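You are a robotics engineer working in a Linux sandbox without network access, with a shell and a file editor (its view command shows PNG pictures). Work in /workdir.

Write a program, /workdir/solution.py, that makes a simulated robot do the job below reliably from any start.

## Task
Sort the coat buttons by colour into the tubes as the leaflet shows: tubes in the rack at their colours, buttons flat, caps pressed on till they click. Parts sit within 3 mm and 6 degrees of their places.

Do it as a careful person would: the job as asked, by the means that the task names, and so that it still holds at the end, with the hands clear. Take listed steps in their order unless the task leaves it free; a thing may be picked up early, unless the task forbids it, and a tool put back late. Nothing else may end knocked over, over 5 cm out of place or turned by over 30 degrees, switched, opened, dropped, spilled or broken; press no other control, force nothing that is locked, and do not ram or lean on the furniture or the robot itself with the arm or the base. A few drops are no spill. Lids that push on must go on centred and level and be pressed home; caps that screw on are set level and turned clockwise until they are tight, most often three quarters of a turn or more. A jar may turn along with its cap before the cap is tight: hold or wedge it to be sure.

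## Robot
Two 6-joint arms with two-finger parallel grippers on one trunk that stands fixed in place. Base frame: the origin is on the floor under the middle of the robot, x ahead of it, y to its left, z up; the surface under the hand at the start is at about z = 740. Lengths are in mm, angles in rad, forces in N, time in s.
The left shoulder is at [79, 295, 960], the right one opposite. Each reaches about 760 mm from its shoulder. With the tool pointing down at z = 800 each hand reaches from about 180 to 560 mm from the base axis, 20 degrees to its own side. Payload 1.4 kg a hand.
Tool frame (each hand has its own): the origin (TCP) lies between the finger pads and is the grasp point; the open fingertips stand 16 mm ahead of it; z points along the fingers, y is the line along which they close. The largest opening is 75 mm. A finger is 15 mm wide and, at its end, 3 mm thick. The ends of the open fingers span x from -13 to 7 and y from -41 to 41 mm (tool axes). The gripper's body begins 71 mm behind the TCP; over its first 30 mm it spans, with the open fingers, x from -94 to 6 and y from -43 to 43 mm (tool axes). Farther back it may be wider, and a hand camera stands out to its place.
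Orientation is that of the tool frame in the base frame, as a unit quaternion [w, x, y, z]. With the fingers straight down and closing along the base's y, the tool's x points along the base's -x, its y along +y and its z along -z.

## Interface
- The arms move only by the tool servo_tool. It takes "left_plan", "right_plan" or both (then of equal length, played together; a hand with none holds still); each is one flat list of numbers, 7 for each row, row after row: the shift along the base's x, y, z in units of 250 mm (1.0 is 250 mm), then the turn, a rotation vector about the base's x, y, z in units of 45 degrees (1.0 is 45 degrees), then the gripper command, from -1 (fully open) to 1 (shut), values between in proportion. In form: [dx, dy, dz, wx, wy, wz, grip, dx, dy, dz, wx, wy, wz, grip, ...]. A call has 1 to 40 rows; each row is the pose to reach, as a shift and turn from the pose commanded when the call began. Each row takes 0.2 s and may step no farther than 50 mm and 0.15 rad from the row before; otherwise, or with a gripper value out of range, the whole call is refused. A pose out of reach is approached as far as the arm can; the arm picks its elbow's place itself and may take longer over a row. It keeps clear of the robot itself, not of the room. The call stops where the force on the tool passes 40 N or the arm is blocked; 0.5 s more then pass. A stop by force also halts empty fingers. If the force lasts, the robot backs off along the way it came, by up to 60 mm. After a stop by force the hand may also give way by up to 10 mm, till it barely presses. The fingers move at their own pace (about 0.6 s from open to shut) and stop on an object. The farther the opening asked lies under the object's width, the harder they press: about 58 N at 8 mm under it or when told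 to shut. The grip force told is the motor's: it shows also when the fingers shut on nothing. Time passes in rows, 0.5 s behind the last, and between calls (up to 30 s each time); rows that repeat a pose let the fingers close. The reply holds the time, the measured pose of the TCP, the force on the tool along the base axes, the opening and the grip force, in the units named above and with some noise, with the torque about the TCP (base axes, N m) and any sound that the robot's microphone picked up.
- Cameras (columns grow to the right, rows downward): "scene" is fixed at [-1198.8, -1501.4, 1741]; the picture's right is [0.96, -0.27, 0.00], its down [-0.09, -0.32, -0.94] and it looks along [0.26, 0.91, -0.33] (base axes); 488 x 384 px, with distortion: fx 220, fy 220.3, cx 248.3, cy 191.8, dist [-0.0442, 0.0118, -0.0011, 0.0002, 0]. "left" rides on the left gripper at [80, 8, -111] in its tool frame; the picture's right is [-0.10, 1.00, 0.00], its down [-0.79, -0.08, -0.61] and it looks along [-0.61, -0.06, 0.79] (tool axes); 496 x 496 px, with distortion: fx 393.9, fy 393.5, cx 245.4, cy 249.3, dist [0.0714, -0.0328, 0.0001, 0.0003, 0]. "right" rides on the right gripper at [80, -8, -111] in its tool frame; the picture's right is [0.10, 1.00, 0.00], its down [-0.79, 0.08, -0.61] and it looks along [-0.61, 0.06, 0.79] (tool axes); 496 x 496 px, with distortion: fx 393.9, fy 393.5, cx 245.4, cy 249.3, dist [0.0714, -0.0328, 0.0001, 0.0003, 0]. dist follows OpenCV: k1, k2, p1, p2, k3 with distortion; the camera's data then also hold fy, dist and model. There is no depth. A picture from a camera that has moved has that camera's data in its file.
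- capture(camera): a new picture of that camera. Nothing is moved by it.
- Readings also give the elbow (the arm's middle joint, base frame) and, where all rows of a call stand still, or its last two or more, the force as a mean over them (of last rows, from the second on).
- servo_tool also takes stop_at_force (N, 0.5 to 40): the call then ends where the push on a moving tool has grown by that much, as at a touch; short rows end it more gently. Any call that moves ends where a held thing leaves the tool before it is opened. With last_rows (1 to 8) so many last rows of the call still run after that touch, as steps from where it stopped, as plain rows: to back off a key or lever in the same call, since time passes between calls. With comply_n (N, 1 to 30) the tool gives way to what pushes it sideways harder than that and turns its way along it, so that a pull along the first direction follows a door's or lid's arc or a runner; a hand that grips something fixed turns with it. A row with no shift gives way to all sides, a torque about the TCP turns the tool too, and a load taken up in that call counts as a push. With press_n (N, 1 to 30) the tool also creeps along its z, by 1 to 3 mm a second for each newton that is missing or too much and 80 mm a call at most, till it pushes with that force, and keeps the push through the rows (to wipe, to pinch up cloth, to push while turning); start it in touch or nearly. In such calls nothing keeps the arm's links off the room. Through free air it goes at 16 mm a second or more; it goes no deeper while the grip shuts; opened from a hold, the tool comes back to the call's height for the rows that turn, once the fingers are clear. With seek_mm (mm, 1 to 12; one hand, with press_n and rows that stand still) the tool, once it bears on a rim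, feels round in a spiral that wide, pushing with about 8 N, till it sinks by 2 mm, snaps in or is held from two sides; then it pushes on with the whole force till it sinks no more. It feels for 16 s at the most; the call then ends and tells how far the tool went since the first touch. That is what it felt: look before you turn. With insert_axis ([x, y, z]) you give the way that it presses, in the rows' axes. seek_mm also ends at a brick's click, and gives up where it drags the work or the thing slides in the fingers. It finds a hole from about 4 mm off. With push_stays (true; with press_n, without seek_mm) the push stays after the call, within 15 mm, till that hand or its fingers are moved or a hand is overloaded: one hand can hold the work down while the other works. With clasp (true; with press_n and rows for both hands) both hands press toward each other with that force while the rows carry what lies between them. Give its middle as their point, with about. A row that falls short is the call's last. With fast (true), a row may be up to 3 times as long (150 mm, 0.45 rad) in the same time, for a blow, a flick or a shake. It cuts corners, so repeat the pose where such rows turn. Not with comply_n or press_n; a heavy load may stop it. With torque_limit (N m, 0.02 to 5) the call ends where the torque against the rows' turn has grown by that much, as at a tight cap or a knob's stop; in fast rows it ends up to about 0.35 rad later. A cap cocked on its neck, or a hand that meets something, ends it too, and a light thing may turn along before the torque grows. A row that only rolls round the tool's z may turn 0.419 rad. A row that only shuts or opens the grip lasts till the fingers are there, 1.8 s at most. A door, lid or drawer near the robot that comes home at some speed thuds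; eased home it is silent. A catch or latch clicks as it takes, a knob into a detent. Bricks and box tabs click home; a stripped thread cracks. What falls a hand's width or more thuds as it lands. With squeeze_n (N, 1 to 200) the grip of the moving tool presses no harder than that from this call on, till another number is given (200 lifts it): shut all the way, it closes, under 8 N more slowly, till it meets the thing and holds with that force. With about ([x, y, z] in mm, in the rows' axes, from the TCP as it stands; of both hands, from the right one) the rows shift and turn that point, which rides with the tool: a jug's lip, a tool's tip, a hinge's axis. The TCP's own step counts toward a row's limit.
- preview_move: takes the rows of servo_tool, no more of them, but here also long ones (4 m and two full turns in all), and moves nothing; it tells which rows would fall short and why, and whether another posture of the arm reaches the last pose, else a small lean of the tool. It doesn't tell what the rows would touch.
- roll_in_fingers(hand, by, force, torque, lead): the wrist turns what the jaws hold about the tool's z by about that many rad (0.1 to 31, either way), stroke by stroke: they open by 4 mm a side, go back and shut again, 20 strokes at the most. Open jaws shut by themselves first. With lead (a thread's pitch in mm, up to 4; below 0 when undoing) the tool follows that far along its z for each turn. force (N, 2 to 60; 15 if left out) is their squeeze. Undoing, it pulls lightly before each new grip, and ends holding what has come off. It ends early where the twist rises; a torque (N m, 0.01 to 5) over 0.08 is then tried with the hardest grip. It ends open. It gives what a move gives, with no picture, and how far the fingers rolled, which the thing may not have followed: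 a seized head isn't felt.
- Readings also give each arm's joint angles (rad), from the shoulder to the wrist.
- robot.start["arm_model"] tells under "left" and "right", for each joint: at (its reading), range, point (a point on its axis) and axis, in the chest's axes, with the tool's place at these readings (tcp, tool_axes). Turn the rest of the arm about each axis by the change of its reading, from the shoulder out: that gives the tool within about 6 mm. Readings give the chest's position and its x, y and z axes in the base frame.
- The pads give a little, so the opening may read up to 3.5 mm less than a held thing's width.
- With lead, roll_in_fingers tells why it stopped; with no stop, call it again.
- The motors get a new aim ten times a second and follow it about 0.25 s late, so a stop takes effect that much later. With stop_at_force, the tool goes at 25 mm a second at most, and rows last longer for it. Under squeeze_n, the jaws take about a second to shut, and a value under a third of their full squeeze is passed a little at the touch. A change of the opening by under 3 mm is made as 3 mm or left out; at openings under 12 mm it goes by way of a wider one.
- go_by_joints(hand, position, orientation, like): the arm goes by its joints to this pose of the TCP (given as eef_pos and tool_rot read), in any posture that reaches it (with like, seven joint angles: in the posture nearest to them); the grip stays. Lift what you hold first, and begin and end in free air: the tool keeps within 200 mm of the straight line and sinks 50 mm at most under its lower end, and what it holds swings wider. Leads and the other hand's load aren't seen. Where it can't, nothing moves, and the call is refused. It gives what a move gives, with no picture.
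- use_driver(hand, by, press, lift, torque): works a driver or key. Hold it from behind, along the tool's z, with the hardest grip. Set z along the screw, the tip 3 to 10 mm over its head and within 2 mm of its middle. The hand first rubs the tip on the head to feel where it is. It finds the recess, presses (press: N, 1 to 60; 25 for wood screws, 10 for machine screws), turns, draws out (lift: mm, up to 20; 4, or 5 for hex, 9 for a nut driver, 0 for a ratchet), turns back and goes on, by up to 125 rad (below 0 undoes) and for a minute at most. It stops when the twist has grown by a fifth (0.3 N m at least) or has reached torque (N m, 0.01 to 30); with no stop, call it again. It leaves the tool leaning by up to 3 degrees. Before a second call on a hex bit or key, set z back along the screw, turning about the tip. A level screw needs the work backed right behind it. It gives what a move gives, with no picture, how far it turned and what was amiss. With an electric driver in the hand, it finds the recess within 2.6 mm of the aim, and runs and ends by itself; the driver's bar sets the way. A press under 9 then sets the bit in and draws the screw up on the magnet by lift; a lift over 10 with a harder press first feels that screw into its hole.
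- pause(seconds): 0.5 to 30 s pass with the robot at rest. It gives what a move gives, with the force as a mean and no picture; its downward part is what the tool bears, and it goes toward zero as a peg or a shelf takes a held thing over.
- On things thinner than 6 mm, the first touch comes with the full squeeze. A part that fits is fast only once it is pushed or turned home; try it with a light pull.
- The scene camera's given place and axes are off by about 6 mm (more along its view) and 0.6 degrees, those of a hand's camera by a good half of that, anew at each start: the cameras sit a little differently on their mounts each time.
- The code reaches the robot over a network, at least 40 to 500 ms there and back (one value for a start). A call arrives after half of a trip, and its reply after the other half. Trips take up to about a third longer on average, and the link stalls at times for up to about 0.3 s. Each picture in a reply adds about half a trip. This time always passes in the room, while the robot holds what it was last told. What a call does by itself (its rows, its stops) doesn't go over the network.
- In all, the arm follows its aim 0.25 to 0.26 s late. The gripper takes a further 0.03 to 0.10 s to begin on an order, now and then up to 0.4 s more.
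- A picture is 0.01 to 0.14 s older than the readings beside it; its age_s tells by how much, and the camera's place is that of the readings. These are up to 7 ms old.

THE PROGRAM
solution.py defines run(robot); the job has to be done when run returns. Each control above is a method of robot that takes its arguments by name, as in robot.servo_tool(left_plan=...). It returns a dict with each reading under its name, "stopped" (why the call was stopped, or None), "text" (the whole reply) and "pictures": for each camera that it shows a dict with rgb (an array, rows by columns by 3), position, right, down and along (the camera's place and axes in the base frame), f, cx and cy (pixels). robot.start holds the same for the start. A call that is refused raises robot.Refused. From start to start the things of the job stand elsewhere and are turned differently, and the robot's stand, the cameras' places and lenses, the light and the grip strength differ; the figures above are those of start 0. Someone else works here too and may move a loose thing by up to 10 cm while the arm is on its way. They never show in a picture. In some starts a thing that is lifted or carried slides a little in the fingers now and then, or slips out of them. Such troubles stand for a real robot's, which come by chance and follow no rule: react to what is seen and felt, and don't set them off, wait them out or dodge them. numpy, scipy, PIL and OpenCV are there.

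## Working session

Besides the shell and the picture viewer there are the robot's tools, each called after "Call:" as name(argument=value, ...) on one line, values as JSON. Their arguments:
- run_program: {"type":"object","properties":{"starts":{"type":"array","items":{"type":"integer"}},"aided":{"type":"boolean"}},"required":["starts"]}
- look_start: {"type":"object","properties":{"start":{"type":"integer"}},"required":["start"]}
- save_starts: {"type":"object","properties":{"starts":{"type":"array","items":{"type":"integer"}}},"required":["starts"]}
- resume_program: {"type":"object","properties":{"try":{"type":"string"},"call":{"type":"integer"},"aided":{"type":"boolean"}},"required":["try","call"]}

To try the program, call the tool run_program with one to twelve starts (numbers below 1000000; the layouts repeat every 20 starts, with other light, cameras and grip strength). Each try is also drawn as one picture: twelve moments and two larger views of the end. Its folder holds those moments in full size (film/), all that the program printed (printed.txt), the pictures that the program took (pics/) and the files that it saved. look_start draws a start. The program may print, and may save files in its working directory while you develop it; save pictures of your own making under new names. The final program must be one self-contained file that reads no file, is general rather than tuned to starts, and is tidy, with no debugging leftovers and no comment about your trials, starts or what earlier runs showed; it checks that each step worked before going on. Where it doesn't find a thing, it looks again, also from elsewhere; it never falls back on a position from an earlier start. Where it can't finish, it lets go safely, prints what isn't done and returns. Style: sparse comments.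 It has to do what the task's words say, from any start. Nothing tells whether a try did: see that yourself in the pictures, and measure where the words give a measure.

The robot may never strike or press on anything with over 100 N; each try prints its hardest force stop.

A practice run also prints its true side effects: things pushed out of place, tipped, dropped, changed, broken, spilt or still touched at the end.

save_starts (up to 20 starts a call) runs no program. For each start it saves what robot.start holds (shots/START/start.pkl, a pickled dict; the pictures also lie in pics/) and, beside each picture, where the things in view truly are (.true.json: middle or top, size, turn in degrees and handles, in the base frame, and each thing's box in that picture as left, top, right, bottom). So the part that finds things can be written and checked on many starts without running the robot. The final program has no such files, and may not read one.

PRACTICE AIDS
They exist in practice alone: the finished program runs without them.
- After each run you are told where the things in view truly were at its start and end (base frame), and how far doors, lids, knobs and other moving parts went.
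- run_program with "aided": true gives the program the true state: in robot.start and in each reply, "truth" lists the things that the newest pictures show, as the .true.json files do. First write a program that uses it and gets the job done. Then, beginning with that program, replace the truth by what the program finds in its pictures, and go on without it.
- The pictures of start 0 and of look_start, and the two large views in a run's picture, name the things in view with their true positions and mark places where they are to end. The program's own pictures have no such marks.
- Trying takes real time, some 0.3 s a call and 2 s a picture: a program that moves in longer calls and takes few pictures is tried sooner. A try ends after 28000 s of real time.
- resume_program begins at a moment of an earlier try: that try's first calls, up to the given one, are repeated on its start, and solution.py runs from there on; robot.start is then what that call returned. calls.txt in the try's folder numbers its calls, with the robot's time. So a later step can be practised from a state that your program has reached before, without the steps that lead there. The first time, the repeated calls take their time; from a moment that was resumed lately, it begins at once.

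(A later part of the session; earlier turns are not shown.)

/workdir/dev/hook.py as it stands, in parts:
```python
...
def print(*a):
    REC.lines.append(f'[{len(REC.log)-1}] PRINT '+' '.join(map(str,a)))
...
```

```bash
cd /workdir && head -c 29000 src/e_job.py
```

```text
def grip_pose(t, heading, pitch):
    """The pose that has the fingers' ends about the point t: nearer their low corner when they lean."""
    R = attitude(heading, pitch)
    return t - R @ np.array([1.5 + 3 * np.clip(pitch / 0.35, -1, 1), 0, 16]), R


class Job:
    # x, y to the hand's own side, z, heading and pitch of the poses from which the table is looked over
    SURVEY = [(250, 300, 985, 0, 0), (310, 250, 1020, 0, 0.15), (300, 350, 1020, 0, 0.13), (410, 300, 1020, 0, 0.2),
              (265, 240, 1000, -0.1, -0.15), (400, 190, 1020, -0.2, 0.2), (490, 260, 950, 0, 0.35),
              (265, 380, 1000, 0.2, -0.15), (420, 390, 1000, 0, 0.2), (490, 370, 950, 0.1, 0.35),
              (290, 110, 1000, -0.6, 0.05), (400, 70, 1000, -0.5, 0.2)]
    SWINGS = [0] + [side * 0.3 * k for k in range(1, 7) for side in (1, -1)]
    PITCHES = np.arange(0, 0.9, 0.04)

    def __init__(self, robot):
        self.calibration = Calibration()
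        self.left, self.right = self.hands = [Hand(robot, name, self.calibration) for name in ("left", "right")]
        self.loose = []
        self.in_rack = {}  # colour: how many buttons its tube holds
        self.capped, self.clicked = set(), set()
        self.failures = Counter()
        self.doubts = []

    # The rack

    def hole(self, colour, rack=None):
        t, R = rack or self.calibration.rack()
        return t + R @ HOLES[colour] - UP * HOLE_DEPTH

    def load_hulls(self, hand, view):
        p, R = view.tool
        return [hand.held.kind.hull(p + R @ hand.held.t, R @ hand.held.R)] if hand.held else []

    def see_rack(self, hand, view, widely=False):
        """Find the rack in this view and learn from it; gives its pose as this view has it, or None."""
        t, R, H = self.calibration.predict(hand, view)
        hidden = self.load_hulls(hand, view)
        if widely:
            score, guess, yaw = search_rack(view)
            if score < 0.3:
                return None
            fit = fit_rack_widely(view, guess, yaw, view.without(hidden, 5))
        else:
            hidden += [CAP.hull(self.hole(c, (t, R)) + UP * z, R) for c in self.in_rack for z in (12, 25)]
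            prior = H @ self.calibration.P @ H.T + spread(1.5, 1.5, 1, 0.006, 0.006, 0.008)
            fit = Fit(view, rack_model, t, R, prior, start=10, free=view.without(hidden, 3))
            if fit.share < 0.8:
                nudged = Fit(view, rack_model, t, R, prior + spread(8, 8, 0, 0, 0, 0.08), 14, view.without(hidden, 3))
                if nudged.share > max(0.75, fit.share + 0.1):
                    fit = nudged
                    self.calibration.loosen_rack()
                    dbg('print', text='  rack nudged')  #dbg
        dbg('rack', count=fit.count, share=fit.share, dt=fit.t - t, dr=np.degrees(rotvec(fit.R @ R.T)))  #dbg
        if fit.count < 40 or fit.share < 0.65 or not labels_agree(view, fit.t, fit.R):
            return None
        if widely and not (self.calibration.P[-1, -1] < 0.5 and norm(fit.t - t) < 45 and not hand.calibrated):
            self.calibration.forget_rack(fit.t, np.arctan2(fit.R[1, 0], fit.R[0, 0]))
        self.calibration.update(hand, view, fit)
        p, Q = view.p, view.R
        hand.place_view(view)
        return view.p + view.R @ Q.T @ (fit.t - p), view.R @ Q.T @ fit.R

    def view_from(self, hand, target, distance, pitch, swing=0.0):
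        for more in np.arange(0, 0.7, 0.06):
            p, R = hand.viewpoint(target, distance, pitch + more, swing)
            if hand.posture(p, R) is not None:
                self.travel(hand, p, R)
                return hand.look()
        return None

    def find_rack(self, hand):
        for x, y in ((335, 85), (270, 130), (400, 110), (300, 0)):
            self.travel(hand, np.array([x, hand.side * y, 1025.0]), attitude(-hand.side * 0.66, 0.19))
            view = hand.look()
            if not hand.calibrated:
                hand.white = table_white(view)
                view.image /= np.float32(hand.white / view.white)
                hand.find_fingertips(view)
            score, t, _ = search_rack(view)
            view = score > 0.2 and self.view_from(hand, t, 300, 0)
            if view and self.see_rack(hand, view, widely=True):
                return
        raise Trouble("the rack is not to be seen")

    def calibrate(self, hand):
        self.find_rack(hand)
        for distance, pitch, swing in ((250, 0.5, 0), (240, 0.15, 0.7), (240, 0.15, -0.7), (190, 0.3, 0)):
            view = self.view_from(hand, self.calibration.rack()[0], distance, pitch, swing)
            if view:
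                hand.find_fingertips(view)
                if not self.see_rack(hand, view):
                    self.find_rack(hand)
        hand.calibrated = True

    # Moving about

    def lowest(self, hand, p, R):
        """Height of the lowest point of the hand and its load in this pose."""
        return min((p + R @ TIP)[2], (p + R @ hand.focus())[2])

    def raised(self, hand, p, R):
        """The pose lifted to the carrying height, and drawn in where the arm is too short for that."""
        p = p + UP * max(0, CARRY_Z - self.lowest(hand, p, R))
        for _ in range(10):
            if hand.solve(p, R, hand.guess(p)) is not None:
                break
            p = p - rot(UP * hand.bearing(p)) @ [4, 0, 0]
        return p, R

    def check(self, hand, stopped):
        if hand.held and hand.width < 2 * hand.held.kind.radius - 8:
            part, hand.held = hand.held, None
            dbg('slip', hand=hand)  #dbg
            raise Trouble(f"the {part} slipped out of the fingers")
        if stopped:
            raise Trouble(f"the {hand.name} arm was stopped: {stopped}")

    def go(self, hand, *waypoints):
        self.check(hand, hand.move(*waypoints, rest=1))

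    def step(self, hand, p, R, stride=8.0):
        self.check(hand, hand.step(p, R, stride))

    def lift(self, hand):
        p, R = hand.forward(hand.q_goal)[:2]
        if self.lowest(hand, p, R) < CARRY_Z - 8:
            self.go(hand, self.raised(hand, p, R))
        if not hand.aim_known:
            hand.renew_aim()

    def make_way_for(self, hand):
        other = self.hands[1 - hand.index]
        if not other.parked:
            self.park(other)

    def travel(self, hand, p, R):
        """Go to a pose, crossing the table high enough to clear all that stands on it."""
        self.make_way_for(hand)
        hand.parked = False
        self.lift(hand)
        self.go(hand, self.raised(hand, p, R))
        if self.lowest(hand, p, R) < CARRY_Z - 1:
            self.step(hand, p, R, stride=20.0)

    def park(self, hand):
        self.lift(hand)
        self.go(hand, (np.array([250.0, hand.side * 330, 980]), attitude(0, 0)))
        hand.parked = True

    def come_down(self, hand, p, R, within, height):
        """Near a pose from above, staying the higher the farther off it the hand is; tells whether it got there."""
        path = []  #dbg
        for _ in range(16):
            miss = hand.miss(p, R)
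            path.append((norm(miss[:2]), miss[2], hand.bearing_down()))  #dbg
            if (norm(miss[:2]) < within and abs(miss[2]) < height) or hand.bearing_down() > 6:
                break
            above = max(0.45 * (miss[2] - 4), min(norm(miss[:2]) - 2 * within, 8), 0)
            self.step(hand, p + UP * above, R)
        dbg('path', name='down', path=path)  #dbg
        miss = hand.miss(p, R)
        return norm(miss[:2]) < within + 1 and abs(miss[2]) < height + 0.7

    def sink(self, hand, p, R, depth, within, newtons):
        """Step down the upright line through p, to this depth or until the hand bears on something."""
        heights = []
        path = []  #dbg
        for _ in range(30):
            miss = hand.miss(p, R)
            off, height = norm(miss[:2]), miss[2]
            heights.append(height)
            path.append((*(miss @ rot(UP * heading_of(R))), hand.bearing_down()))  #dbg
            stalled = len(heights) > 2 and heights[-3] - height < 0.9
            if height < -depth or (height < 0 and off > within + 2) or (stalled and hand.bearing_down() > newtons):
                break
            centred = height < 0 or off < within + 0.25 * height
            self.step(hand, p + UP * (height - 2 if centred else max(height, 2.5)), R)
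        dbg('path', name='sink', path=path)  #dbg
        return hand.miss(p, R)

    # Loose parts

    def to_do(self, kind):
        if kind is BUTTON:
            return sum(BUTTON_COUNT.values()) - sum(self.in_rack.values())
        return len(COLOURS) - len(self.in_rack if kind is TUBE else self.capped)

    def over_rack(self, t, margin):
        origin, R = self.calibration.rack()
        return (np.abs((t - origin) @ R)[:2] < np.array(RACK_HALF) + margin).all()

    def note_sighting(self, part):
        known = next((old for old in self.loose if old.kind is part.kind and old.may_be(part.colour)
                      and norm((old.t - part.t)[:2]) < 14), None)
        if known is None:
            self.loose.append(part)
            return
        known.sightings += 1
        known.t = known.t + (part.t - known.t) / known.sightings
        if part.colour == "yellow":
            known.colour = "yellow"

    def survey(self, hand, kinds):
        """Look over one side of the table, until all that is left to do has been seen from two viewpoints."""
        for x, y, z, heading, pitch in self.SURVEY:
            if all(sum(part.kind is kind and part.sightings > 1 for part in self.loose) >= self.to_do(kind)
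                   for kind in kinds):
                break
            self.travel(hand, np.array([x, hand.side * y, z], float), attitude(hand.side * heading, pitch))
            view = hand.look()
            middle = view.p + rot(UP * hand.side * heading) @ [220, 0, 0]
            for kind in kinds:
                for part in find_parts(view, kind, middle, 230, [TRAY_Z]):
                    if not self.over_rack(part.t, 5):
                        self.note_sighting(part)
        dbg('print', text='loose ' + ', '.join(f'{p.colour[:2]}{p.kind.name[0]}{p.sightings} {p.t[0]:.0f} {p.t[1]:.0f}' for p in self.loose if p.kind in kinds))  #dbg

    def candidates(self, kind, colour):
        """Loose parts that may be the one wanted, the likeliest first; the table is looked over when none is left."""
        def listed(sightings):
            while True:
                parts = [p for p in self.loose if p.kind is kind and p.may_be(colour) and p.sightings >= sightings]
                if not parts:
                    return
                yield min(parts, key=lambda part: (part.sightings < 2, part.colour != colour))

        yield from listed(2)
        kinds = (BUTTON,) if kind is BUTTON else (TUBE, CAP)
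        for part in self.loose:
            part.sightings *= part.kind not in kinds
        for hand in self.hands[::1 if kind is BUTTON else -1]:
            self.survey(hand, kinds)
            yield from listed(1)

    def free_spot(self, hand):
        """A bare place on the table that both hands reach, or None."""
        for x, y in ((300, 60), (350, 120), (380, -20)):
            self.travel(hand, np.array([x, hand.side * y, 1010.0]), attitude(-hand.side * 0.5, 0.12))
            view = hand.look()
            view.free = view.without(self.load_hulls(hand, view), 5)
            spots = [t for t, room in plain_table(view, np.array([400.0, 0]))
                     if room > 42 and t[0] > 310 and not self.over_rack(t, 50)]
            dbg('spots', spots=spots)  #dbg
            spots.sort(key=lambda t: max(norm(t - h.chain.shoulder) for h in self.hands))
            for t in spots[:20]:
                if all(any(self.approaches(h, t, 0.4)) for h in self.hands):
                    return t
        return None

    # Taking a part

    def approaches(self, hand, t, pitch, elbow=None, below=15.0):
        """Headings in which the fingers can come down to the point t, each with its postures high and low."""
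        elbow = elbow or 1.0 - 0.7 * pitch
        for swing in self.SWINGS:
            heading = hand.bearing(t) + swing
            p, R = grip_pose(t, heading, pitch)
            low = hand.posture(p - UP * below, R, elbow + 0.3 * min(1.5, abs(swing)))
            high = None if low is None else hand.posture(p + UP * (CARRY_Z + 10 - t[2]), R, 0.3)
            if high is not None:
                yield heading, high, low

    def heading_to(self, hand, t, pitch, fits=lambda heading: True, elbow=None):
        self.make_way_for(hand)
        return next((heading for heading, high, low in self.approaches(hand, t, pitch, elbow)
                     if fits(heading) and hand.can_follow([high, low])), None)

    def nearest_first(self, t):
        return sorted(self.hands, key=lambda hand: norm(t - hand.chain.shoulder))

    def least_pitch(self, t):
        hand = self.nearest_first(t)[0]
        return next((pitch for pitch in self.PITCHES if any(self.approaches(hand, t, pitch))), np.inf)

    def plan(self, part, goal):
        """The hand, the heading and the least pitch with which a part can be taken and set down level; or None."""
        def room_for_fingers(heading):
            across = attitude(heading, 0)[:, 1] * (part.kind.radius + 8)
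            others = [other for other in self.loose if other is not part and other.sightings > 1]
            return all(abs(np.sin(heading - blocked)) > 0.5 for blocked in part.blocked) and all(
                norm((part.t + side * across - other.t)[:2]) > other.kind.radius + 8 for side in (1, -1) for other in others)

        start, end = (t + UP * part.kind.grip_height for t in (part.t, goal))
        for pitch in self.PITCHES:
            for hand in self.nearest_first(part.t):
                if all(any(self.approaches(hand, t, pitch)) for t in (start, end)):
                    heading = self.heading_to(hand, start, pitch, room_for_fingers)
                    if heading is not None and self.heading_to(hand, end, pitch) is not None:
                        return hand, heading, pitch
        return None

    def see_again(self, hand, part, heights):
        view = hand.look()
        found = find_parts(view, part.kind, part.t, 22, part.t[2] + np.array(heights))
        dbg('print', text=f'  see {part} ' + (f'{found[0].t - part.t} z {found[0].t[2]:.1f}' if found else 'GONE'))  #dbg
        if not found:
            self.loose.remove(part)
            return None
        part.t = found[0].t
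        return found[0].colour

    def take(self, part, colour, hand, heading, pitch):
        """Grip a part, if a close look shows it there and of this colour; tells whether it did."""
        def pose(height):
            return grip_pose(part.t + UP * height, heading, pitch)

        kind = part.kind
        dbg('print', text=f'pick {part} {hand.name} pitch {np.degrees(pitch):.0f} swing {heading - hand.bearing(part.t):.1f}')  #dbg
        hand.set_jaws(2 * kind.radius + 12)
        self.travel(hand, *pose(max(50, kind.height + 30)))
        part.colour, part.sure = self.see_again(hand, part, (-6, -3, 0, 3, 6)), True
        if part.colour != colour:
            return False
        self.come_down(hand, *pose(kind.height + 6), within=2.5, height=3.5)
        if not self.see_again(hand, part, (-2, 0, 2)):
            return False
        if not self.come_down(hand, *pose(kind.grip_height), within=1.8, height=0.8 if kind is BUTTON else 1.5):
            hand.relax()
            part.blocked = part.blocked[-1:] + [heading]
            raise Trouble(f"the fingers did not get down to the {part}")
        hand.jaws(0, rows=6, squeeze_n=kind.squeeze)
        dbg('print', text=f'  grip miss {hand.miss(*pose(kind.grip_height)) @ rot(UP * heading)} width {hand.width}')  #dbg
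        self.loose.remove(part)
        if not -4.5 < hand.width - 2 * kind.radius < 1.5:
            hand.jaws(2 * kind.radius + 12)
            raise Trouble(f"the {part} was missed")
        p, R = hand.pose()
        hand.held, hand.source = Part(kind, colour, (part.t - p) @ R * [1, 0, 1], R.T), part.t
        return True

    def pick(self, kind, colour, goal):
        """Take a part. One that would need the fingers to lean far is handed on by way of the table."""
        for part in self.candidates(kind, colour):
            plan = self.plan(part, goal)
            pitch = plan[2] if plan else np.inf
            if pitch > 0.5 and pitch > 0.1 + max(self.least_pitch(t + UP * kind.grip_height) for t in (part.t, goal)):
                spot = self.free_spot(self.nearest_first(part.t)[0])
                relay = spot is not None and self.plan(part, spot)
                dbg('print', text=f'relay {np.degrees(pitch):.0f} {spot}')  #dbg
                if relay and relay[2] < pitch - 0.1:
                    if not self.take(part, colour, *relay):
                        continue
                    part = self.put_down(relay[0], spot)
                    plan = self.plan(part, goal)
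            if plan is None:
                self.loose.remove(part)
            elif self.take(part, colour, *plan):
                return plan[0]
        raise Trouble(f"no loose {colour} {kind.name} is to be seen within reach")

    # Setting a part down

    def see_held(self, hand, view):
        """Note where the load is in the fingers; it may have slid or turned."""
        held, (p, R) = hand.held, view.tool
        axes, pads = np.kron(np.eye(2), R), np.array([3.0, 0, 13])

        def fit(slide, turn, sigmas, start):
            turned = rot([0, turn, 0])
            t = p + R @ (pads + turned @ (held.t - pads)) - UP * slide
            return Fit(view, held.kind.edges, t, R @ turned @ held.R, axes @ spread(*sigmas) @ axes.T, start)

        best = fit(0, 0, (1.2, 0.5, 0.8, 0.01, 0.012, 0.01), 3.5)
        dbg('print', text=f'  held {(best.t - p) @ R - held.t} tilt {np.degrees(best.x[3:] @ R)[1]:.1f} share {best.share:.2f} seen {best.seen:.2f} w {hand.width}')  #dbg
        if best.share < 0.75:
            moved = max((fit(slide, turn, (3, 0.7, 3, 0.03, 0.15, 0.01), 7)
                         for slide in (0, 4) for turn in (0, -0.2, 0.2)), key=lambda f: f.count)
            dbg('print', text=f'  wide {(moved.t - p) @ R - held.t} tilt {np.degrees(rotvec(R.T @ moved.R @ held.R.T))} share {moved.share:.2f} n {best.count} {moved.count}')  #dbg
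            if moved.count > 1.3 * best.count and moved.share > 0.6:
                best, held.R = moved, R.T @ moved.R
        if best.share > 0.5:
            held.t = (best.t - p) @ R

    def see_tube(self, hand, view, colour, rack):
        return Fit(view, seated_tube_edges, self.hole(colour, rack), rack[1], spread(0.7, 0.7, 0.4, 0.015, 0.015, 0.001),
                   start=2.5, free=view.without(self.load_hulls(hand, view), 2))

    def level_pitch(self, hand):
        up = hand.held.R[:, 2]
        return np.arctan2(-up[0], -up[2])

    def aim(self, hand, colour):
        """Look at the load and its place; gives the pose that has its foot at the mouth of the hole or tube."""
        view = hand.look()
        rack = self.see_rack(hand, view)
        if rack is None:
            return None
        self.see_held(hand, view)
        mouth = self.hole(colour, rack) + UP * HOLE_DEPTH
        if hand.held.kind is not TUBE:
            fit = self.see_tube(hand, view, colour, rack)
            dbg('print', text=f'  tube {fit.x[:3] @ rot(UP * heading_of(view.tool[1]))} tilt {np.degrees(fit.x[3:5])} share {fit.share:.2f} seen {fit.seen:.2f}')  #dbg
            mouth = fit.t + fit.R[:, 2] * TUBE.height
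        R = attitude(heading_of(hand.forward(hand.q_goal)[1]), self.level_pitch(hand))
        dbg('aim', rel=view.tool[0] + view.tool[1] @ hand.held.t - mouth, heading=heading_of(R), pitch=pitch_of(R), kind=hand.held.kind.name, colour=colour, hole=self.hole(colour), truth=REC.truth)  #dbg
        dbg('print', text=f'  aim off {(view.tool[0] + view.tool[1] @ hand.held.t - mouth) @ rot(UP * heading_of(R))}')  #dbg
        return mouth - R @ hand.held.t, R

    def bring(self, hand, colour):
        """Carry the load over its place; gives what `aim` gives."""
        for _ in range(3):
            top, pitch = self.hole(colour) + UP * TUBE.height, self.level_pitch(hand)
            self.lift(hand)
            heading = self.heading_to(hand, top - UP * 14 * (hand.held.kind is TUBE), pitch, elbow=0.35)
            if heading is None:
                raise Trouble(f"the {hand.held} can't be set down level as it is held")
            R = attitude(heading, pitch)
            self.travel(hand, top + UP * 25 - R @ hand.held.t, R)
            pose = self.aim(hand, colour)
            if pose is None:
                self.find_rack(hand)
            elif abs(self.level_pitch(hand) - pitch) < 0.08:
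                return pose
        raise Trouble(f"the place for the {hand.held} is not to be seen")

    def fit_in(self, hand, colour, depth, least, within):
        """Lower the load into or over its place, until a picture shows it at least so deep and so near the middle."""
        p, R = self.bring(hand, colour)
        for attempt in range(6):
            self.come_down(hand, p + UP * 8, R, within=2.0, height=3.0)
            pose = self.aim(hand, colour)
            if pose is not None:
                p, R = pose
                short = rot(UP * heading_of(R)) @ [1.2 * np.sin(pitch_of(R)), 0, 0]  # a touch slides leaning fingers on
                self.sink(hand, p - short, R, depth, within=0.7, newtons=3.2 + 0.4 * attempt)
                pose = self.aim(hand, colour)
            if pose is None:
                p, R = self.bring(hand, colour)
                continue
            p, R = pose
            miss = hand.miss(p, R)
            if miss[2] < -least and norm(miss[:2]) < within:
                return
            dbg('print', text='  NOT IN')  #dbg
            hand.relax()
            self.go(hand, (p + miss * [1, 1, 0] + UP * 12, R))
        raise Trouble(f"the {hand.held} does not go into its place")

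    def let_go(self, hand):
        """Open the fingers and draw them up."""
        part, hand.held = hand.held, None
        hand.jaws(2 * part.kind.radius + 12)
        hand.relax()
        p, R = hand.pose()
        self.go(hand, self.raised(hand, p, R))

    def put_down(self, hand, spot):
        """Stand the load on the table, as level as the arm allows; gives it as a loose part."""
        self.lift(hand)
        for pitch in sorted(np.r_[self.level_pitch(hand), self.PITCHES], key=lambda p: abs(p - self.level_pitch(hand))):
            heading = self.heading_to(hand, spot + UP * hand.held.kind.grip_height, pitch, elbow=0.35)
            if heading is not None:
                break
        else:
            raise Trouble(f"the {hand.held} can't be put down")
        R = attitude(heading, pitch)
        p = spot - R @ hand.held.t
        self.travel(hand, p + UP * 35, R)
        self.come_down(hand, p + UP * 10, R, within=4.0, height=4.0)
        miss = self.sink(hand, p, R, depth=12, within=5.0, newtons=4.0)
        part = Part(hand.held.kind, hand.held.colour, spot + miss * [1, 1, 0])
        part.sure, part.sightings = True, 2
        self.loose.insert(0, part)
        self.let_go(hand)
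        return part

    # The steps

    def inspect(self, hand, colour, attempt):
        """A view of a tube's place and the rack's pose in it: from where the hand is, then from elsewhere."""
        if attempt:
            view = self.view_from(hand, self.hole(colour) + UP * 20, 190, 0.1, swing=0.5 * (-1) ** attempt)
        else:
            view = hand.look()
        rack = view and self.see_rack(hand, view)
        if view and not rack:
            self.find_rack(hand)
        return view, rack

    def put_tube(self, colour):
        hand = self.pick(TUBE, colour, self.hole(colour))
        self.fit_in(hand, colour, depth=7, least=3, within=2.5)
        self.let_go(hand)
        self.in_rack[colour] = 0
        for attempt in range(3):
            view, rack = self.inspect(hand, colour, attempt)
            fit = rack and self.see_tube(hand, view, colour, rack)
            dbg('print', text=fit and f'  check {fit.x[:3]} tilt {np.degrees(fit.x[3:5])} share {fit.share:.2f}')  #dbg
            dbg('truth', near=self.hole(colour))  #dbg
            if fit and fit.share > 0.55:
                return
        del self.in_rack[colour]
        raise Trouble(f"the {colour} tube does not stand in its hole")

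    def count_buttons(self, hand, colour, expected):
        """How many buttons lie flat in a tube, by the height at which the top one's holes show; or None."""
        for attempt in range(3):
            view, rack = self.inspect(hand, colour, attempt)
            if rack:
                foot = self.see_tube(hand, view, colour, rack).t
                scores = [holes_score(view, foot + UP * (TUBE_FLOOR + BUTTON.height * k)) for k in range(4)]
                dbg('print', text=f'  count {expected} {np.array(scores) * 100}')  #dbg
                dbg('truth', near=self.hole(colour))  #dbg
                if scores[expected - 1] > max(0.05, 0.75 * max(scores)):
                    return expected
                if attempt and max(scores) > 0.12:
                    return int(np.argmax(scores)) + 1
        return None

    def put_button(self, colour):
        hand = self.pick(BUTTON, colour, self.hole(colour) + UP * TUBE.height)
        self.fit_in(hand, colour, depth=1.0, least=-1.0, within=1.3)
        self.let_go(hand)
        self.in_rack[colour] += 1
        count = self.count_buttons(hand, colour, self.in_rack[colour])
        if count is None:
            self.doubts.append(f"a {colour} button was not seen lying flat in its tube")
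        elif count < self.in_rack[colour]:
            self.in_rack[colour] = count
            raise Trouble(f"a {colour} button did not land in its tube")

    def put_cap(self, colour):
        hand = self.pick(CAP, colour, self.hole(colour) + UP * (TUBE.height - CAP_DEPTH))
        hand.heard = ""
        self.fit_in(hand, colour, depth=6, least=3.5, within=2.5)
        self.let_go(hand)
        self.capped.add(colour)
        if "snap" in hand.heard:
            self.clicked.add(colour)

    def press_approach(self, top):
        for pitch in self.PITCHES[4:]:
            for hand in self.nearest_first(top):
                for heading, high, low in self.approaches(hand, top, pitch, elbow=0.55, below=0):
                    self.make_way_for(hand)
                    push = rot(UP * heading) @ [min(0.3, 1.5 * (pitch - 0.16)), 0, -1]
                    if hand.can_follow([high, low, low + hand.yielding(low, 30 * push)]):
                        return hand, attitude(heading, pitch), push
        raise Trouble("a cap is out of reach")

    def press_cap(self, colour):
        hand, R, push = self.press_approach(self.hole(colour) + UP * (TUBE.height - CAP_DEPTH + CAP.height))
        dbg('print', text=f'press {colour} {hand.name} pitch {np.degrees(pitch_of(R)):.0f}')  #dbg
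        hand.set_jaws(60)
        self.travel(hand, self.hole(colour) + UP * (TUBE.height + 35) - R @ TIP, R)
        view, rack = self.inspect(hand, colour, 0)
        if not rack:
            raise Trouble("the rack is not where it was")
        fit = Fit(view, CAP.edges, self.hole(colour, rack) + UP * (TUBE.height - CAP_DEPTH), np.eye(3),
                  spread(1.5, 1.5, 1.5, 0.06, 0.06, 0.001), start=5)
        dbg('print', text=f'  cap {fit.x[:3] @ rot(UP * heading_of(R))} tilt {np.degrees(fit.x[3:5])} share {fit.share:.2f}')  #dbg
        if fit.share < 0.5 or norm(fit.x[:3]) > 2.5 or norm(fit.x[3:5]) > 0.07:
            raise Trouble(f"the {colour} cap does not sit level on its tube")
        p = fit.t + UP * CAP.height - R @ TIP
        hand.jaws(0, rows=5, squeeze_n=20)
        self.come_down(hand, p + UP * 6, R, within=2.0, height=3.0)
        miss = self.sink(hand, p, R, depth=5, within=2.0, newtons=4.0)
        if abs(miss[2]) > 5 or norm(miss[:2]) > 4:
            hand.relax()
            raise Trouble(f"the {colour} cap was not felt at its place")
        q, start, hand.heard = hand.q, hand.pose()[0], ""
        for newtons in range(8, 32, 2):
            stopped = hand.drive([q + hand.yielding(q, newtons * push)], stride=10.0)
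            ahead, aside, sunk = (hand.pose()[0] - start) @ rot(UP * heading_of(R))
            dbg('print', text=f'    {newtons} {ahead:.1f} {aside:.1f} {sunk:.1f} F {hand.force @ rot(UP * heading_of(R))}')  #dbg
            if stopped or "snap" in hand.heard or not -9 < ahead < 3.5 or abs(aside) > 3.5:
                break
        hand.q_goal = q
        hand.drive([q], stride=15.0)
        self.lift(hand)
        if "snap" not in hand.heard:
            raise Trouble(f"the {colour} cap did not click")
        self.clicked.add(colour)

    def open_steps(self):
        """What is still to do, in the leaflet's order; a step is listed once the steps it needs are done."""
        tubes = [(self.put_tube, c) for c i
```

```bash
cd /workdir && tail -c 3500 src/e_job.py; echo ------; cat dev/mk.sh dev/hook.py dev/sum.py dev/show.py; ls dev; ls tries 2>/dev/null || ls
```

```text
(heading, pitch), push
        raise Trouble("a cap is out of reach")

    def press_cap(self, colour):
        hand, R, push = self.press_approach(self.hole(colour) + UP * (TUBE.height - CAP_DEPTH + CAP.height))
        dbg('print', text=f'press {colour} {hand.name} pitch {np.degrees(pitch_of(R)):.0f}')  #dbg
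        hand.set_jaws(60)
        self.travel(hand, self.hole(colour) + UP * (TUBE.height + 35) - R @ TIP, R)
        view, rack = self.inspect(hand, colour, 0)
        if not rack:
            raise Trouble("the rack is not where it was")
        fit = Fit(view, CAP.edges, self.hole(colour, rack) + UP * (TUBE.height - CAP_DEPTH), np.eye(3),
                  spread(1.5, 1.5, 1.5, 0.06, 0.06, 0.001), start=5)
        dbg('print', text=f'  cap {fit.x[:3] @ rot(UP * heading_of(R))} tilt {np.degrees(fit.x[3:5])} share {fit.share:.2f}')  #dbg
        if fit.share < 0.5 or norm(fit.x[:3]) > 2.5 or norm(fit.x[3:5]) > 0.07:
            raise Trouble(f"the {colour} cap does not sit level on its tube")
        p = fit.t + UP * CAP.height - R @ TIP
        hand.jaws(0, rows=5, squeeze_n=20)
        self.come_down(hand, p + UP * 6, R, within=2.0, height=3.0)
        miss = self.sink(hand, p, R, depth=5, within=2.0, newtons=4.0)
        if abs(miss[2]) > 5 or norm(miss[:2]) > 4:
            hand.relax()
            raise Trouble(f"the {colour} cap was not felt at its place")
        q, start, hand.heard = hand.q, hand.pose()[0], ""
        for newtons in range(8, 32, 2):
            stopped = hand.drive([q + hand.yielding(q, newtons * push)], stride=10.0)
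            ahead, aside, sunk = (hand.pose()[0] - start) @ rot(UP * heading_of(R))
            dbg('print', text=f'    {newtons} {ahead:.1f} {aside:.1f} {sunk:.1f} F {hand.force @ rot(UP * heading_of(R))}')  #dbg
            if stopped or "snap" in hand.heard or not -9 < ahead < 3.5 or abs(aside) > 3.5:
                break
        hand.q_goal = q
        hand.drive([q], stride=15.0)
        self.lift(hand)
        if "snap" not in hand.heard:
            raise Trouble(f"the {colour} cap did not click")
        self.clicked.add(colour)

    def open_steps(self):
        """What is still to do, in the leaflet's order; a step is listed once the steps it needs are done."""
        tubes = [(self.put_tube, c) for c in COLOURS if c not in self.in_rack]
        buttons = [(self.put_button, c) for c in COLOURS if self.in_rack.get(c, 9) < BUTTON_COUNT[c]]
        caps = [(self.press_cap if c in self.capped else self.put_cap, c) for c in COLOURS
                if self.in_rack.get(c, 0) >= BUTTON_COUNT[c] and c not in self.clicked]
        return [step for step in tubes + buttons + caps if self.failures[step] < 4]

    def empty_hands(self):
        for hand in self.hands:
            if hand.held:
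                spot = self.free_spot(hand)
                self.put_down(hand, hand.source if spot is None else spot)

    def run(self):
        for hand in self.hands:
            self.park(hand)
        for hand in self.hands:
            self.calibrate(hand)
        while self.open_steps():
            step, colour = self.open_steps()[0]
            try:
                self.empty_hands()
                step(colour)
            except Trouble as trouble:
                print(f"Trouble: {trouble}")
                self.failures[step, colour] += 1
        for hand in self.hands:
            self.park(hand)
        print(self.in_rack, self.clicked, self.doubts)


def run(robot):
    Job(robot).run()
------
#!/bin/bash
cd /workdir; cat src/a_geom.py src/b_view.py src/c_*.py src/d_hand.py src/e_job.py "$@" dev/hook.py > solution.py; python3 -m py_compile solution.py; date


import pickle as _pickle, os as _os
class _Rec:
    def __init__(s,robot):
        s._r=robot; s.start=robot.start; s.Refused=robot.Refused; s.log=[('start',{},robot.start)]; s.notes=[]; s.truth=robot.start.get('truth'); s.t=0; s.lines=[]; s.pics=0
    def __getattr__(s,name):
        f=getattr(s._r,name)
        def g(**kw):
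            o=f(**kw); s.log.append((name,kw,o)); s.truth=o.get('truth',s.truth); s.t=o.get('t',s.t)
            if o.get('stopped'): s.lines.append(f'[{len(s.log)-1}] STOP {o["stopped"]}')
            for l in o['text'].split('\n'):
                if l.startswith('heard'): s.lines.append(f'[{len(s.log)-1}] HEARD {l}')
            return o
        return g
    def note(s,**kw): kw['call']=len(s.log)-1; s.notes.append(kw)
    def save(s):
        _pickle.dump((s.log,s.notes),open('log.pkl','wb')); open('dbg.txt','w').write('\n'.join(s.lines)+'\n')
def dbg(what,**kw):
    out=lambda t:REC.lines.append(f'[{len(REC.log)-1}] {t}')
    if what=='print': out(kw['text'])
    elif what=='view':
        h,v=kw['hand'],kw['view']
        REC.note(tag='view',p=v.p,R=v.R,tool=v.tool,hand=h.name,w=h.width,white=h.white,free=np.packbits(v.free),rack=h.calibration.rack(),q=v.q,play=v.play,
                 held=h.held and (h.held.kind.name,h.held.colour,h.held.t.copy(),h.held.R.copy()))
    elif what=='path':
        P=np.array(kw['path']); REC.note(tag='path',**kw)
        if kw['name']=='sink': out('    sink '+' '.join(f'{r[2]:.1f}' for r in P)+f' | xy {P[-1,:2]} worst {np.abs(P[P[:,2]<1][:,:2]).max(0,initial=0)} N {P[-1,3]:.1f}')
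        elif len(P)>9 or P[:,1].min()<-4 or P[:,2].max()>4.5: out(f'    down n {len(P)} low {P[:,1].min():.1f} end {P[-1]} maxN {P[:,2].max():.1f}')
    elif what=='slip': out(f"SLIP at {kw['hand'].pose()[0]}")
    elif what=='truth':
        out('  TRUTH '+'; '.join(f"{t['name'].split()[-1]} {' '.join(str(int(c)) for c in t['centre'])} t{t['tilt']}" for t in (REC.truth or []) if norm(np.array(t['centre'])[:2]-kw['near'][:2])<32 and 'rack' not in t['name']))
    else:
        REC.note(tag=what,**kw)
        if what=='rack' and (kw['share']<.85 or norm(kw['dt'])>2.5): out(f"  rack n {kw['count']} share {kw['share']:.2f} dt {kw['dt']} dr {kw['dr']}")
_run=run; _print=print
def print(*a):
    REC.lines.append(f'[{len(REC.log)-1}] PRINT '+' '.join(map(str,a)))
def run(robot):
    global REC
    REC=_Rec(robot); np.set_printoptions(suppress=True,precision=1,linewidth=200,floatmode='fixed')
    try: _run(REC)
    finally: REC.save()
import sys,glob,pickle,re,numpy as np
# outcome of runs from the last truth seen of each kind
for d in sorted(glob.glob(f'/workdir/runs/{sys.argv[1]}_start*'),key=lambda d:int(d.split('start')[-1])):
    try: L=open(d+'/dbg.txt').read().split('\n')
    except: print(d,'no dbg'); continue
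    snaps=sum('HEARD' in l and 'snap' in l for l in L)
    bad=[l for l in L if re.search('TRUTH.* t([3-9]|[0-9][0-9]+)(;|$)',l)]
    print(d.split('/')[-1],'picks',sum(' pick ' in l for l in L),'snaps',snaps,'notin',sum('NOT IN' in l for l in L),'wide',sum(' wide ' in l for l in L),'tilted',len(bad))
    out=[re.sub(r'PRINT TROUBLE |HEARD ','',l)[:110] for l in L if re.search('PRINT|STOP|HEARD',l) and 'snap' not in l]
    for l in out[:int(sys.argv[2]) if len(sys.argv)>2 else 8]: print('   ',l)
exec(open('dev/lib.py').read())
# show.py size cols run:call[:crop] ...
size,cols=int(sys.argv[1]),int(sys.argv[2]); ims=[]; C={}
for a in sys.argv[3:]:
    r,c,*k=a.split(':'); V=C.setdefault(r,None) or views(r); C[r]=V
    v=[v for v in V if v.call<=int(c)][-1]; im=np.uint8(v.rgb).copy()
    cs,_=cv2.findContours(v.free,cv2.RETR_LIST,cv2.CHAIN_APPROX_NONE); cv2.drawContours(im,cs,-1,(0,255,0),1)
    if k:
        u=v.project(v.tool[0]+v.tool[1]@[3,0,16]).astype(int); h=int(k[0]); im=np.pad(im,((h,h),(h,h),(0,0)))[u[1]:u[1]+2*h,u[0]:u[0]+2*h]
    im=cv2.resize(im,(size,size),interpolation=cv2.INTER_AREA if size<im.shape[0] else cv2.INTER_CUBIC); cv2.putText(im,f'{r[-7:]}:{v.call}',(3,14),0,.5,(255,0,0),1); ims.append(im)
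sheet(ims,cols)
aimerr.py
base.py
bundle.py
cam.py
cands.pkl
e1.py
e2.py
e3.py
e4.py
e5.py
e6.py
e7.py
e8.py
fits.pkl
fr.py
fr2.py
held.pkl
hook.py
jl.pkl
jl.py
jl2.py
kin.py
lay.py
lay2.py
lib.py
m0.png
m1.png
m2.png
mk.sh
mont.py
p0.png
plan.py
plot.py
reach.py
show.py
src_018
src_020
sum.py
t1.py
t10.py
t11.py
t12.py
t13.py
t14.py
t15.py
t16.py
t17.py
t18.py
t19.py
t2.py
t20.py
t21.py
t22.py
t23.py
t24.py
t25.py
t26.py
t27.py
t28.py
t29.py
t3.py
t30.py
t31.py
t31b.py
t32.py
t33.py
t34.py
t35.py
t36.py
t37.py
t4.py
t5.py
t6.py
t7.py
t8.py
t9.py
tab.py
tr.py
trk.py
tubes.pkl
__pycache__
dev
pics
runs
shots
solution.py
src
start0
```

```bash
cd /workdir && cat dev/lib.py dev/t36.py dev/t27.py dev/t34.py
```

```text
import pickle,glob,sys,os
os.chdir('/workdir')
exec(''.join(open(f).read() for f in ['src/a_geom.py','src/b_view.py']+sorted(glob.glob('src/c_*.py'))+['src/d_hand.py','src/e_job.py']))
dbg=lambda *a,**k:None
np.set_printoptions(suppress=True,precision=2,linewidth=200)
def views(run):
    log,notes=pickle.load(open(f'runs/{run}/log.pkl','rb')); out=[]
    for n in notes:
        if 'free' not in n: continue
        o=log[n['call']][2]; v=View(o['pictures'][n['hand']],n['white']); v.p,v.R,v.tool,v.free=n['p'],n['R'],n['tool'],n['free']
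        v.free=v.free if v.free.ndim==2 else np.unpackbits(v.free)[:496*496].reshape(496,496); v.call=n['call']; v.n=n; v.truth=o.get('truth'); v.tag=n['tag']; v.run=run; out.append(v)
    return out
def crop(v,pt,half,scale,marks=(),gain=1.0):
    c=v.project(pt) if len(pt)==3 else np.array(pt,float)
    M=np.array([[scale,0,(half-c[0])*scale],[0,scale,(half-c[1])*scale]],float); n=int(2*half*scale)
    im=np.uint8(np.clip(cv2.warpAffine(v.rgb*gain,M,(n,n),flags=cv2.INTER_CUBIC),0,255))
    for uv,col in marks:
        for q in np.atleast_2d(uv)@M[:,:2].T+M[:,2]: cv2.circle(im,(int(round(q[0])),int(round(q[1]))),1,col,-1)
    return im[::-1,::-1].copy() if False else im
def sheet(ims,cols,out='dev/m0.png'):
    h=max(i.shape[0] for i in ims); w=max(i.shape[1] for i in ims)
    ims=[np.pad(i,((0,h-i.shape[0]),(0,w-i.shape[1]),(0,0))) for i in ims]+[np.zeros((h,w,3),np.uint8)]*(-len(ims)%cols)
    cv2.imwrite(out,np.vstack([np.hstack(ims[i:i+cols]) for i in range(0,len(ims),cols)])[...,::-1])
def plots(groups,W=1500,H=230,out='dev/m0.png'):
    ims=[]
    for g in groups:
        im=np.full((H,W,3),255,np.uint8); lo,hi=min(np.min(a) for a in g),max(np.max(a) for a in g)
        for a,c in zip(g,[(255,0,0),(0,0,255),(0,150,0),(0,0,0)]):
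            P=np.c_[np.linspace(40,W-5,len(a)),H-8-(np.array(a)-lo)/(hi-lo+1e-9)*(H-16)].astype(np.int32); cv2.polylines(im,[P],False,c,1,cv2.LINE_AA)
            for q in P: cv2.circle(im,tuple(map(int,q)),2,c,-1)
        cv2.putText(im,'%.0f'%hi,(0,14),0,.45,(0,0,0)); cv2.putText(im,'%.0f'%lo,(0,H-4),0,.45,(0,0,0)); ims.append(im)
    sheet(ims,1,out)
exec(open('dev/lib.py').read())
import re
src=open('src/b_view.py').read()
S=[]
for run in ('014_start7','014_start0','014_start8','018_start10'):
    V={v.call:v for v in views(run)}; L=open(f'runs/{run}/dbg.txt').read().split('\n')
    for a,b in zip(L,L[1:]):
        m=re.match(r'\[(\d+)\] +see (\w+) button',b)
        if m and re.search('floor|touch',a): S.append((run,m.group(2),V[int(m.group(1))]))
def best(v,tip,F):
    out=[]
    for b in tip[2]+np.arange(-4,5,2.):
        x,y=np.meshgrid(*[tip[i]+np.arange(-16,16,.7) for i in (0,1)]); P=np.stack([x,y,0*x+b],-1).reshape(-1,3); s=outline_scores(v,BUTTON,P)
        out.append(F(v,BUTTON.edges,P[s.argmax()],np.eye(3),spread(5,5,5,.005,.005,.001),start=2.5))
    return max(out,key=lambda f:f.share)
Fs=[]
for rep in ('np.sqrt(sample(view.image, line) + 5)','(sample(view.image, line)/18)','(sample(view.image, line)**1.5/250)'):
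    g=dict(globals()); exec(src.replace('np.sqrt(sample(view.image, line) + 5)',rep),g); Fs.append(g['Fit'])
R={}
for run,col,v in S:
    tip=v.tool[0]+v.tool[1]@TIP
    fs=[best(v,tip,F) for F in Fs]
    R.setdefault((run,col),[]).append([f.t[2]-tip[2] for f in fs]+[f.share for f in fs]+[np.degrees(pitch_of(v.tool[1]))])
for k,a in R.items(): print(k,len(a),np.mean(a,0),np.std(a,0)[:3])
exec(open('dev/bundle.py').read())
H=pickle.load(open('dev/held.pkl','rb')); K=dict(tube=TUBE,button=BUTTON,cap=CAP)
for k in K:
    rows=[]
    for d,foot,R,cov,col,ht,size in H[k]:
        v=mk(d); p,Q=v.tool; ax=np.kron(np.eye(2),Q)
        f=Fit(v,K[k].edges,p+Q@ht,R,ax@spread(3,1,3,.01,.012,.01)@ax.T,3.5)
        los=foot-v.p; los/=norm(los); side=Q[:,1]; perp=np.cross(side,los)
        e=f.t-foot; rows.append((v.run,col,np.degrees(pitch_of(Q)),e@los,e@side,e@perp,*(e@rot(UP*heading_of(Q)))[[0,2]],f.share,*((f.t-p)@Q-ht)))
    print(k,'los side perp | fwd up | share | tool dx dy dz')
    for run in sorted({r[0] for r in rows}):
        for col in COLOURS:
            A=np.array([r[2:] for r in rows if r[0]==run and r[1]==col])
            if len(A)>1: print('  ',run,col,len(A),'pitch %.0f'%A[:,0].mean(),A[:,1:4].mean(0).round(1),A[:,4:6].mean(0).round(1),'%.2f'%A[:,6].mean(),A[:,7:].mean(0).round(1),'sd',A[:,1].std().round(1))
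exec(open('dev/lib.py').read())
ims=[]
for run,cs in (('021_start10',((512,747.9),(544,748.7),(691,740.3),(744,746.4),(794,733.4),(830,731.5))),('021_start14',((788,736),(859,747.3)))):
  V={v.call:v for v in views(run)}
  for c,z in cs:
    v=V[c]; tip=v.tool[0]+v.tool[1]@[3,0,16]
    f=find_parts(v,BUTTON,tip,22,[z]); t=f[0].t
    row=[]
    for b in np.arange(730,753,2.):
        x,y=np.meshgrid(*[tip[i]+np.arange(-22,22,.5) for i in (0,1)]); P=np.stack([x,y,0*x+b],-1).reshape(-1,3); S=outline_scores(v,BUTTON,P)
        g=Fit(v,BUTTON.edges,P[S.argmax()],np.eye(3),spread(3,3,3,.005,.005,.001),start=2.5); row.append(f'{S.max()*100:.0f}>{g.t[2]-700:.1f}/{g.share*100:.0f}')
    print(c,' '.join(row))
    ims.append(crop(v,t+UP*3,55,3.4,[(v.project(BUTTON.edges(v.p-t)[0][::2]+t),(0,255,0))],gain=1.3)[::-1,::-1].copy())
sheet(ims,4)
```

```bash
cd /workdir && ls dev/src_020 && grep -n "def pick" -A62 dev/src_020/e_job.py | head -110; ls runs | tail -30 | tr '\n' ' '
```

```text
a_geom.py
b_view.py
c_parts.py
d_hand.py
e_job.py
266:    def pick(self, kind, colour, goal):
267-        part = self.locate(kind, colour)
268-        hand, heading, pitch = self.plan(part, goal)
269-        dbg('print', text=f'pick {part} {hand.name} pitch {np.degrees(pitch):.0f} swing {heading - hand.bearing(part.t):.1f}')  #dbg
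270-
271-        def pose(height):
272-            return grip_pose(part.t + UP * height, heading, pitch)
273-
274-        hand.set_jaws(2 * kind.radius + 16)
275-        self.travel(hand, *pose(dict(button=45, tube=62, cap=58)[kind.name]))
276-        part.colour, part.sure = self.see_again(hand, part, TRAY_Z - 2, 4.0), True
277-        if part.colour != colour:
278-            raise Trouble(f"what seemed a {colour} {kind.name} is a {part}")
279-        self.come_down(hand, *pose(kind.height + 9), within=3, height=5)
280-        self.see_again(hand, part, part.t[2], 3.0)
281-        if kind is TUBE:
282-            self.come_down(hand, *pose(kind.grip_height), within=1.3, height=2.0)
283-        else:
284-            self.come_down(hand, *pose(4), within=2.0, height=2.5)
285-            self.touch_down(hand, *pose(0))
286-            floor = self.lowest(hand, *hand.pose())
287-            self.see_again(hand, part, floor, 0.3)
288-            part.t[2] = floor
289-            hand.relax()
290-            hand.settle(*pose(kind.grip_height), within=1.5, height=0.6 if kind is BUTTON else 1.2, tries=15)
291-        hand.jaws(0, rows=6, squeeze_n=kind.squeeze)
292-        p, R = hand.source = hand.pose()
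293-        dbg('print', text=f'  grip miss {(p - pose(kind.grip_height)[0]) @ rot(UP * heading)} width {hand.width} F {hand.reply[hand.name + "_gripper_force"]}')  #dbg
294-        self.loose.remove(part)
295-        if not -4.5 < hand.width - 2 * kind.radius < 1.5:
296-            hand.jaws(2 * kind.radius + 16)
297-            raise Trouble(f"the {part} was missed")
298-        hand.held = Part(kind, part.colour, (part.t - p) @ R * [1, 0, 1], R.T)
299-        return hand
300-
301-    # Setting a part down
302-
303-    def see_held(self, hand, view):
304-        """Where the load's foot is in the tool frame. If the load has slid or turned, note that."""
305-        held, (p, R) = hand.held, view.tool
306-        axes, pads = np.kron(np.eye(2), R), np.array([3.0, 0, 13])
307-
308-        def fit(slide, turn, sigmas, start):
309-            turned = rot([0, turn, 0])
310-            t = p + R @ (pads + turned @ (held.t - pads)) - UP * slide
311-            return Fit(view, held.kind.edges, t, R @ turned @ held.R, axes @ spread(*sigmas) @ axes.T, start)
312-
313-        best = fit(0, 0, (1.2, 0.5, 0.6, 0.01, 0.012, 0.01), 3.5)
314-        dbg('print', text=f'  held {(best.t - p) @ R - held.t} tilt {np.degrees(best.x[3:] @ R)} share {best.share:.2f} seen {best.seen:.2f} w {hand.width}')  #dbg
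315-        if best.share < 0.7:
316-            moved = max((fit(slide, turn, (3, 0.7, 3, 0.03, 0.15, 0.01), 7)
317-                         for slide in (0, 4) for turn in (0, -0.2, 0.2)), key=lambda f: f.count)
318-            dbg('print', text=f'  wide {(moved.t - p) @ R - held.t} tilt {np.degrees(rotvec(R.T @ moved.R @ held.R.T))} share {moved.share:.2f} n {best.count} {moved.count}')  #dbg
319-            if moved.share > 0.65 and moved.count > 1.3 * best.count:
320-                best, held.t, held.R = moved, (moved.t - p) @ R, R.T @ moved.R
321-        return (best.t - p) @ R
322-
323-    def see_tube(self, hand, view, colour, rack):
324-        return Fit(view, TUBE.edges, self.hole(colour, rack), rack[1], spread(0.7, 0.7, 0.4, 0.015, 0.015, 0.001),
325-                   start=2.5, free=view.without(self.load_hulls(hand, view), 2))
326-
327-    def level_pitch(self, hand):
328-        up = hand.held.R[:, 2]
008_start14 008_start4 009_start14 009_start4 010_start1 010_start14 010_start7 010_start9 011_start1 011_start14 011_start9 012_start7 012_start8 013_start8 014_start0 014_start7 014_start8 015_start7 016_start7 017_start7 018_start0 018_start10 018_start14 018_start2 019_start10 020_start10 020_start17 021_start10 021_start14 022_start14 
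```

```bash
cd /workdir && cat dev/lay2.py | head -40; python3 - <<'E'
import json
d=json.load(open('/workdir/shots/14/pics/000_scene.true.json')) if __import__('os').path.exists('/workdir/shots/14/pics/000_scene.true.json') else None
print(type(d))
for t in (d if isinstance(d,list) else d.get('things',d)): print({k:v for k,v in t.items() if k not in('box',)})
E
```

```text
exec(open('dev/lib.py').read())
import json
TX=dict(yellow=-108,cream=-36,blue=36,pink=108); CX=dict(pink=-108,blue=-36,cream=36,yellow=108)
def layout(s):
    T={}
    for f in glob.glob(f'shots/{s}/**/*.true.json',recursive=True):
        j=json.load(open(f)); j=j if isinstance(j,list) else j.get('things',j)
        for t in j: T[t['name']+str(t.get('centre'))]=t
    T=list(T.values()); rk=[t for t in T if t['name']=='tube rack'][0]
    tb=[(TX[t['name'].split('-')[0]],np.array(t['centre'][:2])) for t in T if t['name'].endswith('-banded tube')]; tb.sort(key=lambda a:a[0])
    d=tb[-1][1]-tb[0][1] if len(tb)>1 else np.array([np.cos(.16),np.sin(.16)]); ang=np.arctan2(d[1],d[0]); F=rot(UP*ang); o=np.r_[tb[0][1],744]-F@[tb[0][0],36,0]
    Y=rot(UP*np.radians(rk['yaw'])); Y=Y if Y[:,0]@F[:,1]<0 else Y@rot(UP*np.pi)
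    return dict(o=o,F=F,ang=ang,rack=(np.r_[rk['centre'][:2],764],Y),tubes={c:o+F@[x,36,0] for c,x in TX.items()},caps={c:o+F@[x,-35,0] for c,x in CX.items()},
        buttons=[np.r_[t['centre'][:2],744] for t in T if t['name']=='coat button'])
if __name__=='__main__':
  for s in range(20):
    L=layout(s); B=(np.array(L['buttons'])-L['o'])@L['F']
    print(s,'tray',L['o'][:2].round(),'ang %.0f'%np.degrees(L['ang']),'rack',((L['rack'][0]-L['o'])@L['F'])[:2].round(),'%.0f'%np.degrees(wrap(np.arctan2(*L['rack'][1][1::-1,0])-L['ang']+np.pi/2)),'buttons',len(B),B.min(0)[:2].round(),B.max(0)[:2].round())
<class 'dict'>
{'name': 'tube rack', 'centre': [402.0, 24.0, 752.0], 'size': [280.0, 80.0, 24.0], 'yaw': -78.0, 'tilt': 0, 'foot_top_z': [740.0, 764.0]}
{'name': 'blue-banded tube', 'centre': [360.0, -221.0, 763.0], 'size': [36.0, 36.0, 38.0], 'yaw': -84.0, 'tilt': 0, 'foot_top_z': [744.0, 782.0]}
{'name': 'coat button', 'centre': [297.0, 365.0, 747.0], 'size': [28.0, 28.0, 6.0], 'yaw': -40.0, 'tilt': 0, 'foot_top_z': [744.0, 750.0]}
{'name': 'coat button', 'centre': [380.0, 305.0, 747.0], 'size': [28.0, 28.0, 6.0], 'yaw': -91.0, 'tilt': 0, 'foot_top_z': [744.0, 750.0]}
{'name': 'coat button', 'centre': [417.0, 359.0, 747.0], 'size': [28.0, 28.0, 6.0], 'yaw': -49.0, 'tilt': 0, 'foot_top_z': [744.0, 750.0]}
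{'name': 'coat button', 'centre': [265.0, 311.0, 747.0], 'size': [28.0, 28.0, 6.0], 'yaw': -53.0, 'tilt': 0, 'foot_top_z': [744.0, 750.0]}
{'name': 'coat button', 'centre': [350.0, 249.0, 747.0], 'size': [28.0, 28.0, 6.0], 'yaw': -12.0, 'tilt': 0, 'foot_top_z': [744.0, 750.0]}
{'name': 'pink-banded tube', 'centre': [432.0, -214.0, 763.0], 'size': [36.0, 36.0, 38.0], 'yaw': -84.0, 'tilt': 0, 'foot_top_z': [744.0, 782.0]}
{'name': 'coat button', 'centre': [322.0, 309.0, 747.0], 'size': [28.0, 28.0, 6.0], 'yaw': -49.0, 'tilt': 0, 'foot_top_z': [744.0, 750.0]}
{'name': 'coat button', 'centre': [403.0, 247.0, 747.0], 'size': [28.0, 28.0, 6.0], 'yaw': -50.0, 'tilt': 0, 'foot_top_z': [744.0, 750.0]}
{'name': 'cream-banded tube', 'centre': [288.0, -228.0, 763.0], 'size': [36.0, 36.0, 38.0], 'yaw': -84.0, 'tilt': 0, 'foot_top_z': [744.0, 782.0]}
{'name': 'coat button', 'centre': [359.0, 362.0, 747.0], 'size': [28.0, 28.0, 6.0], 'yaw': -73.0, 'tilt': 0, 'foot_top_z': [744.0, 750.0]}
{'name': 'coat button', 'centre': [291.0, 252.0, 747.0], 'size': [28.0, 28.0, 6.0], 'yaw': -94.0, 'tilt': 0, 'foot_top_z': [744.0, 750.0]}
{'name': 'tube cap', 'centre': [295.0, -299.0, 751.0], 'size': [43.0, 43.0, 15.0], 'yaw': -84.0, 'tilt': 0, 'foot_top_z': [744.0, 759.0]}
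{'name': 'tube cap', 'centre': [439.0, -285.0, 751.0], 'size': [43.0, 43.0, 15.0], 'yaw': -84.0, 'tilt': 0, 'foot_top_z': [744.0, 759.0]}
{'name': 'tube cap', 'centre': [224.0, -306.0, 751.0], 'size': [43.0, 43.0, 15.0], 'yaw': -84.0, 'tilt': 0, 'foot_top_z': [744.0, 759.0]}
```

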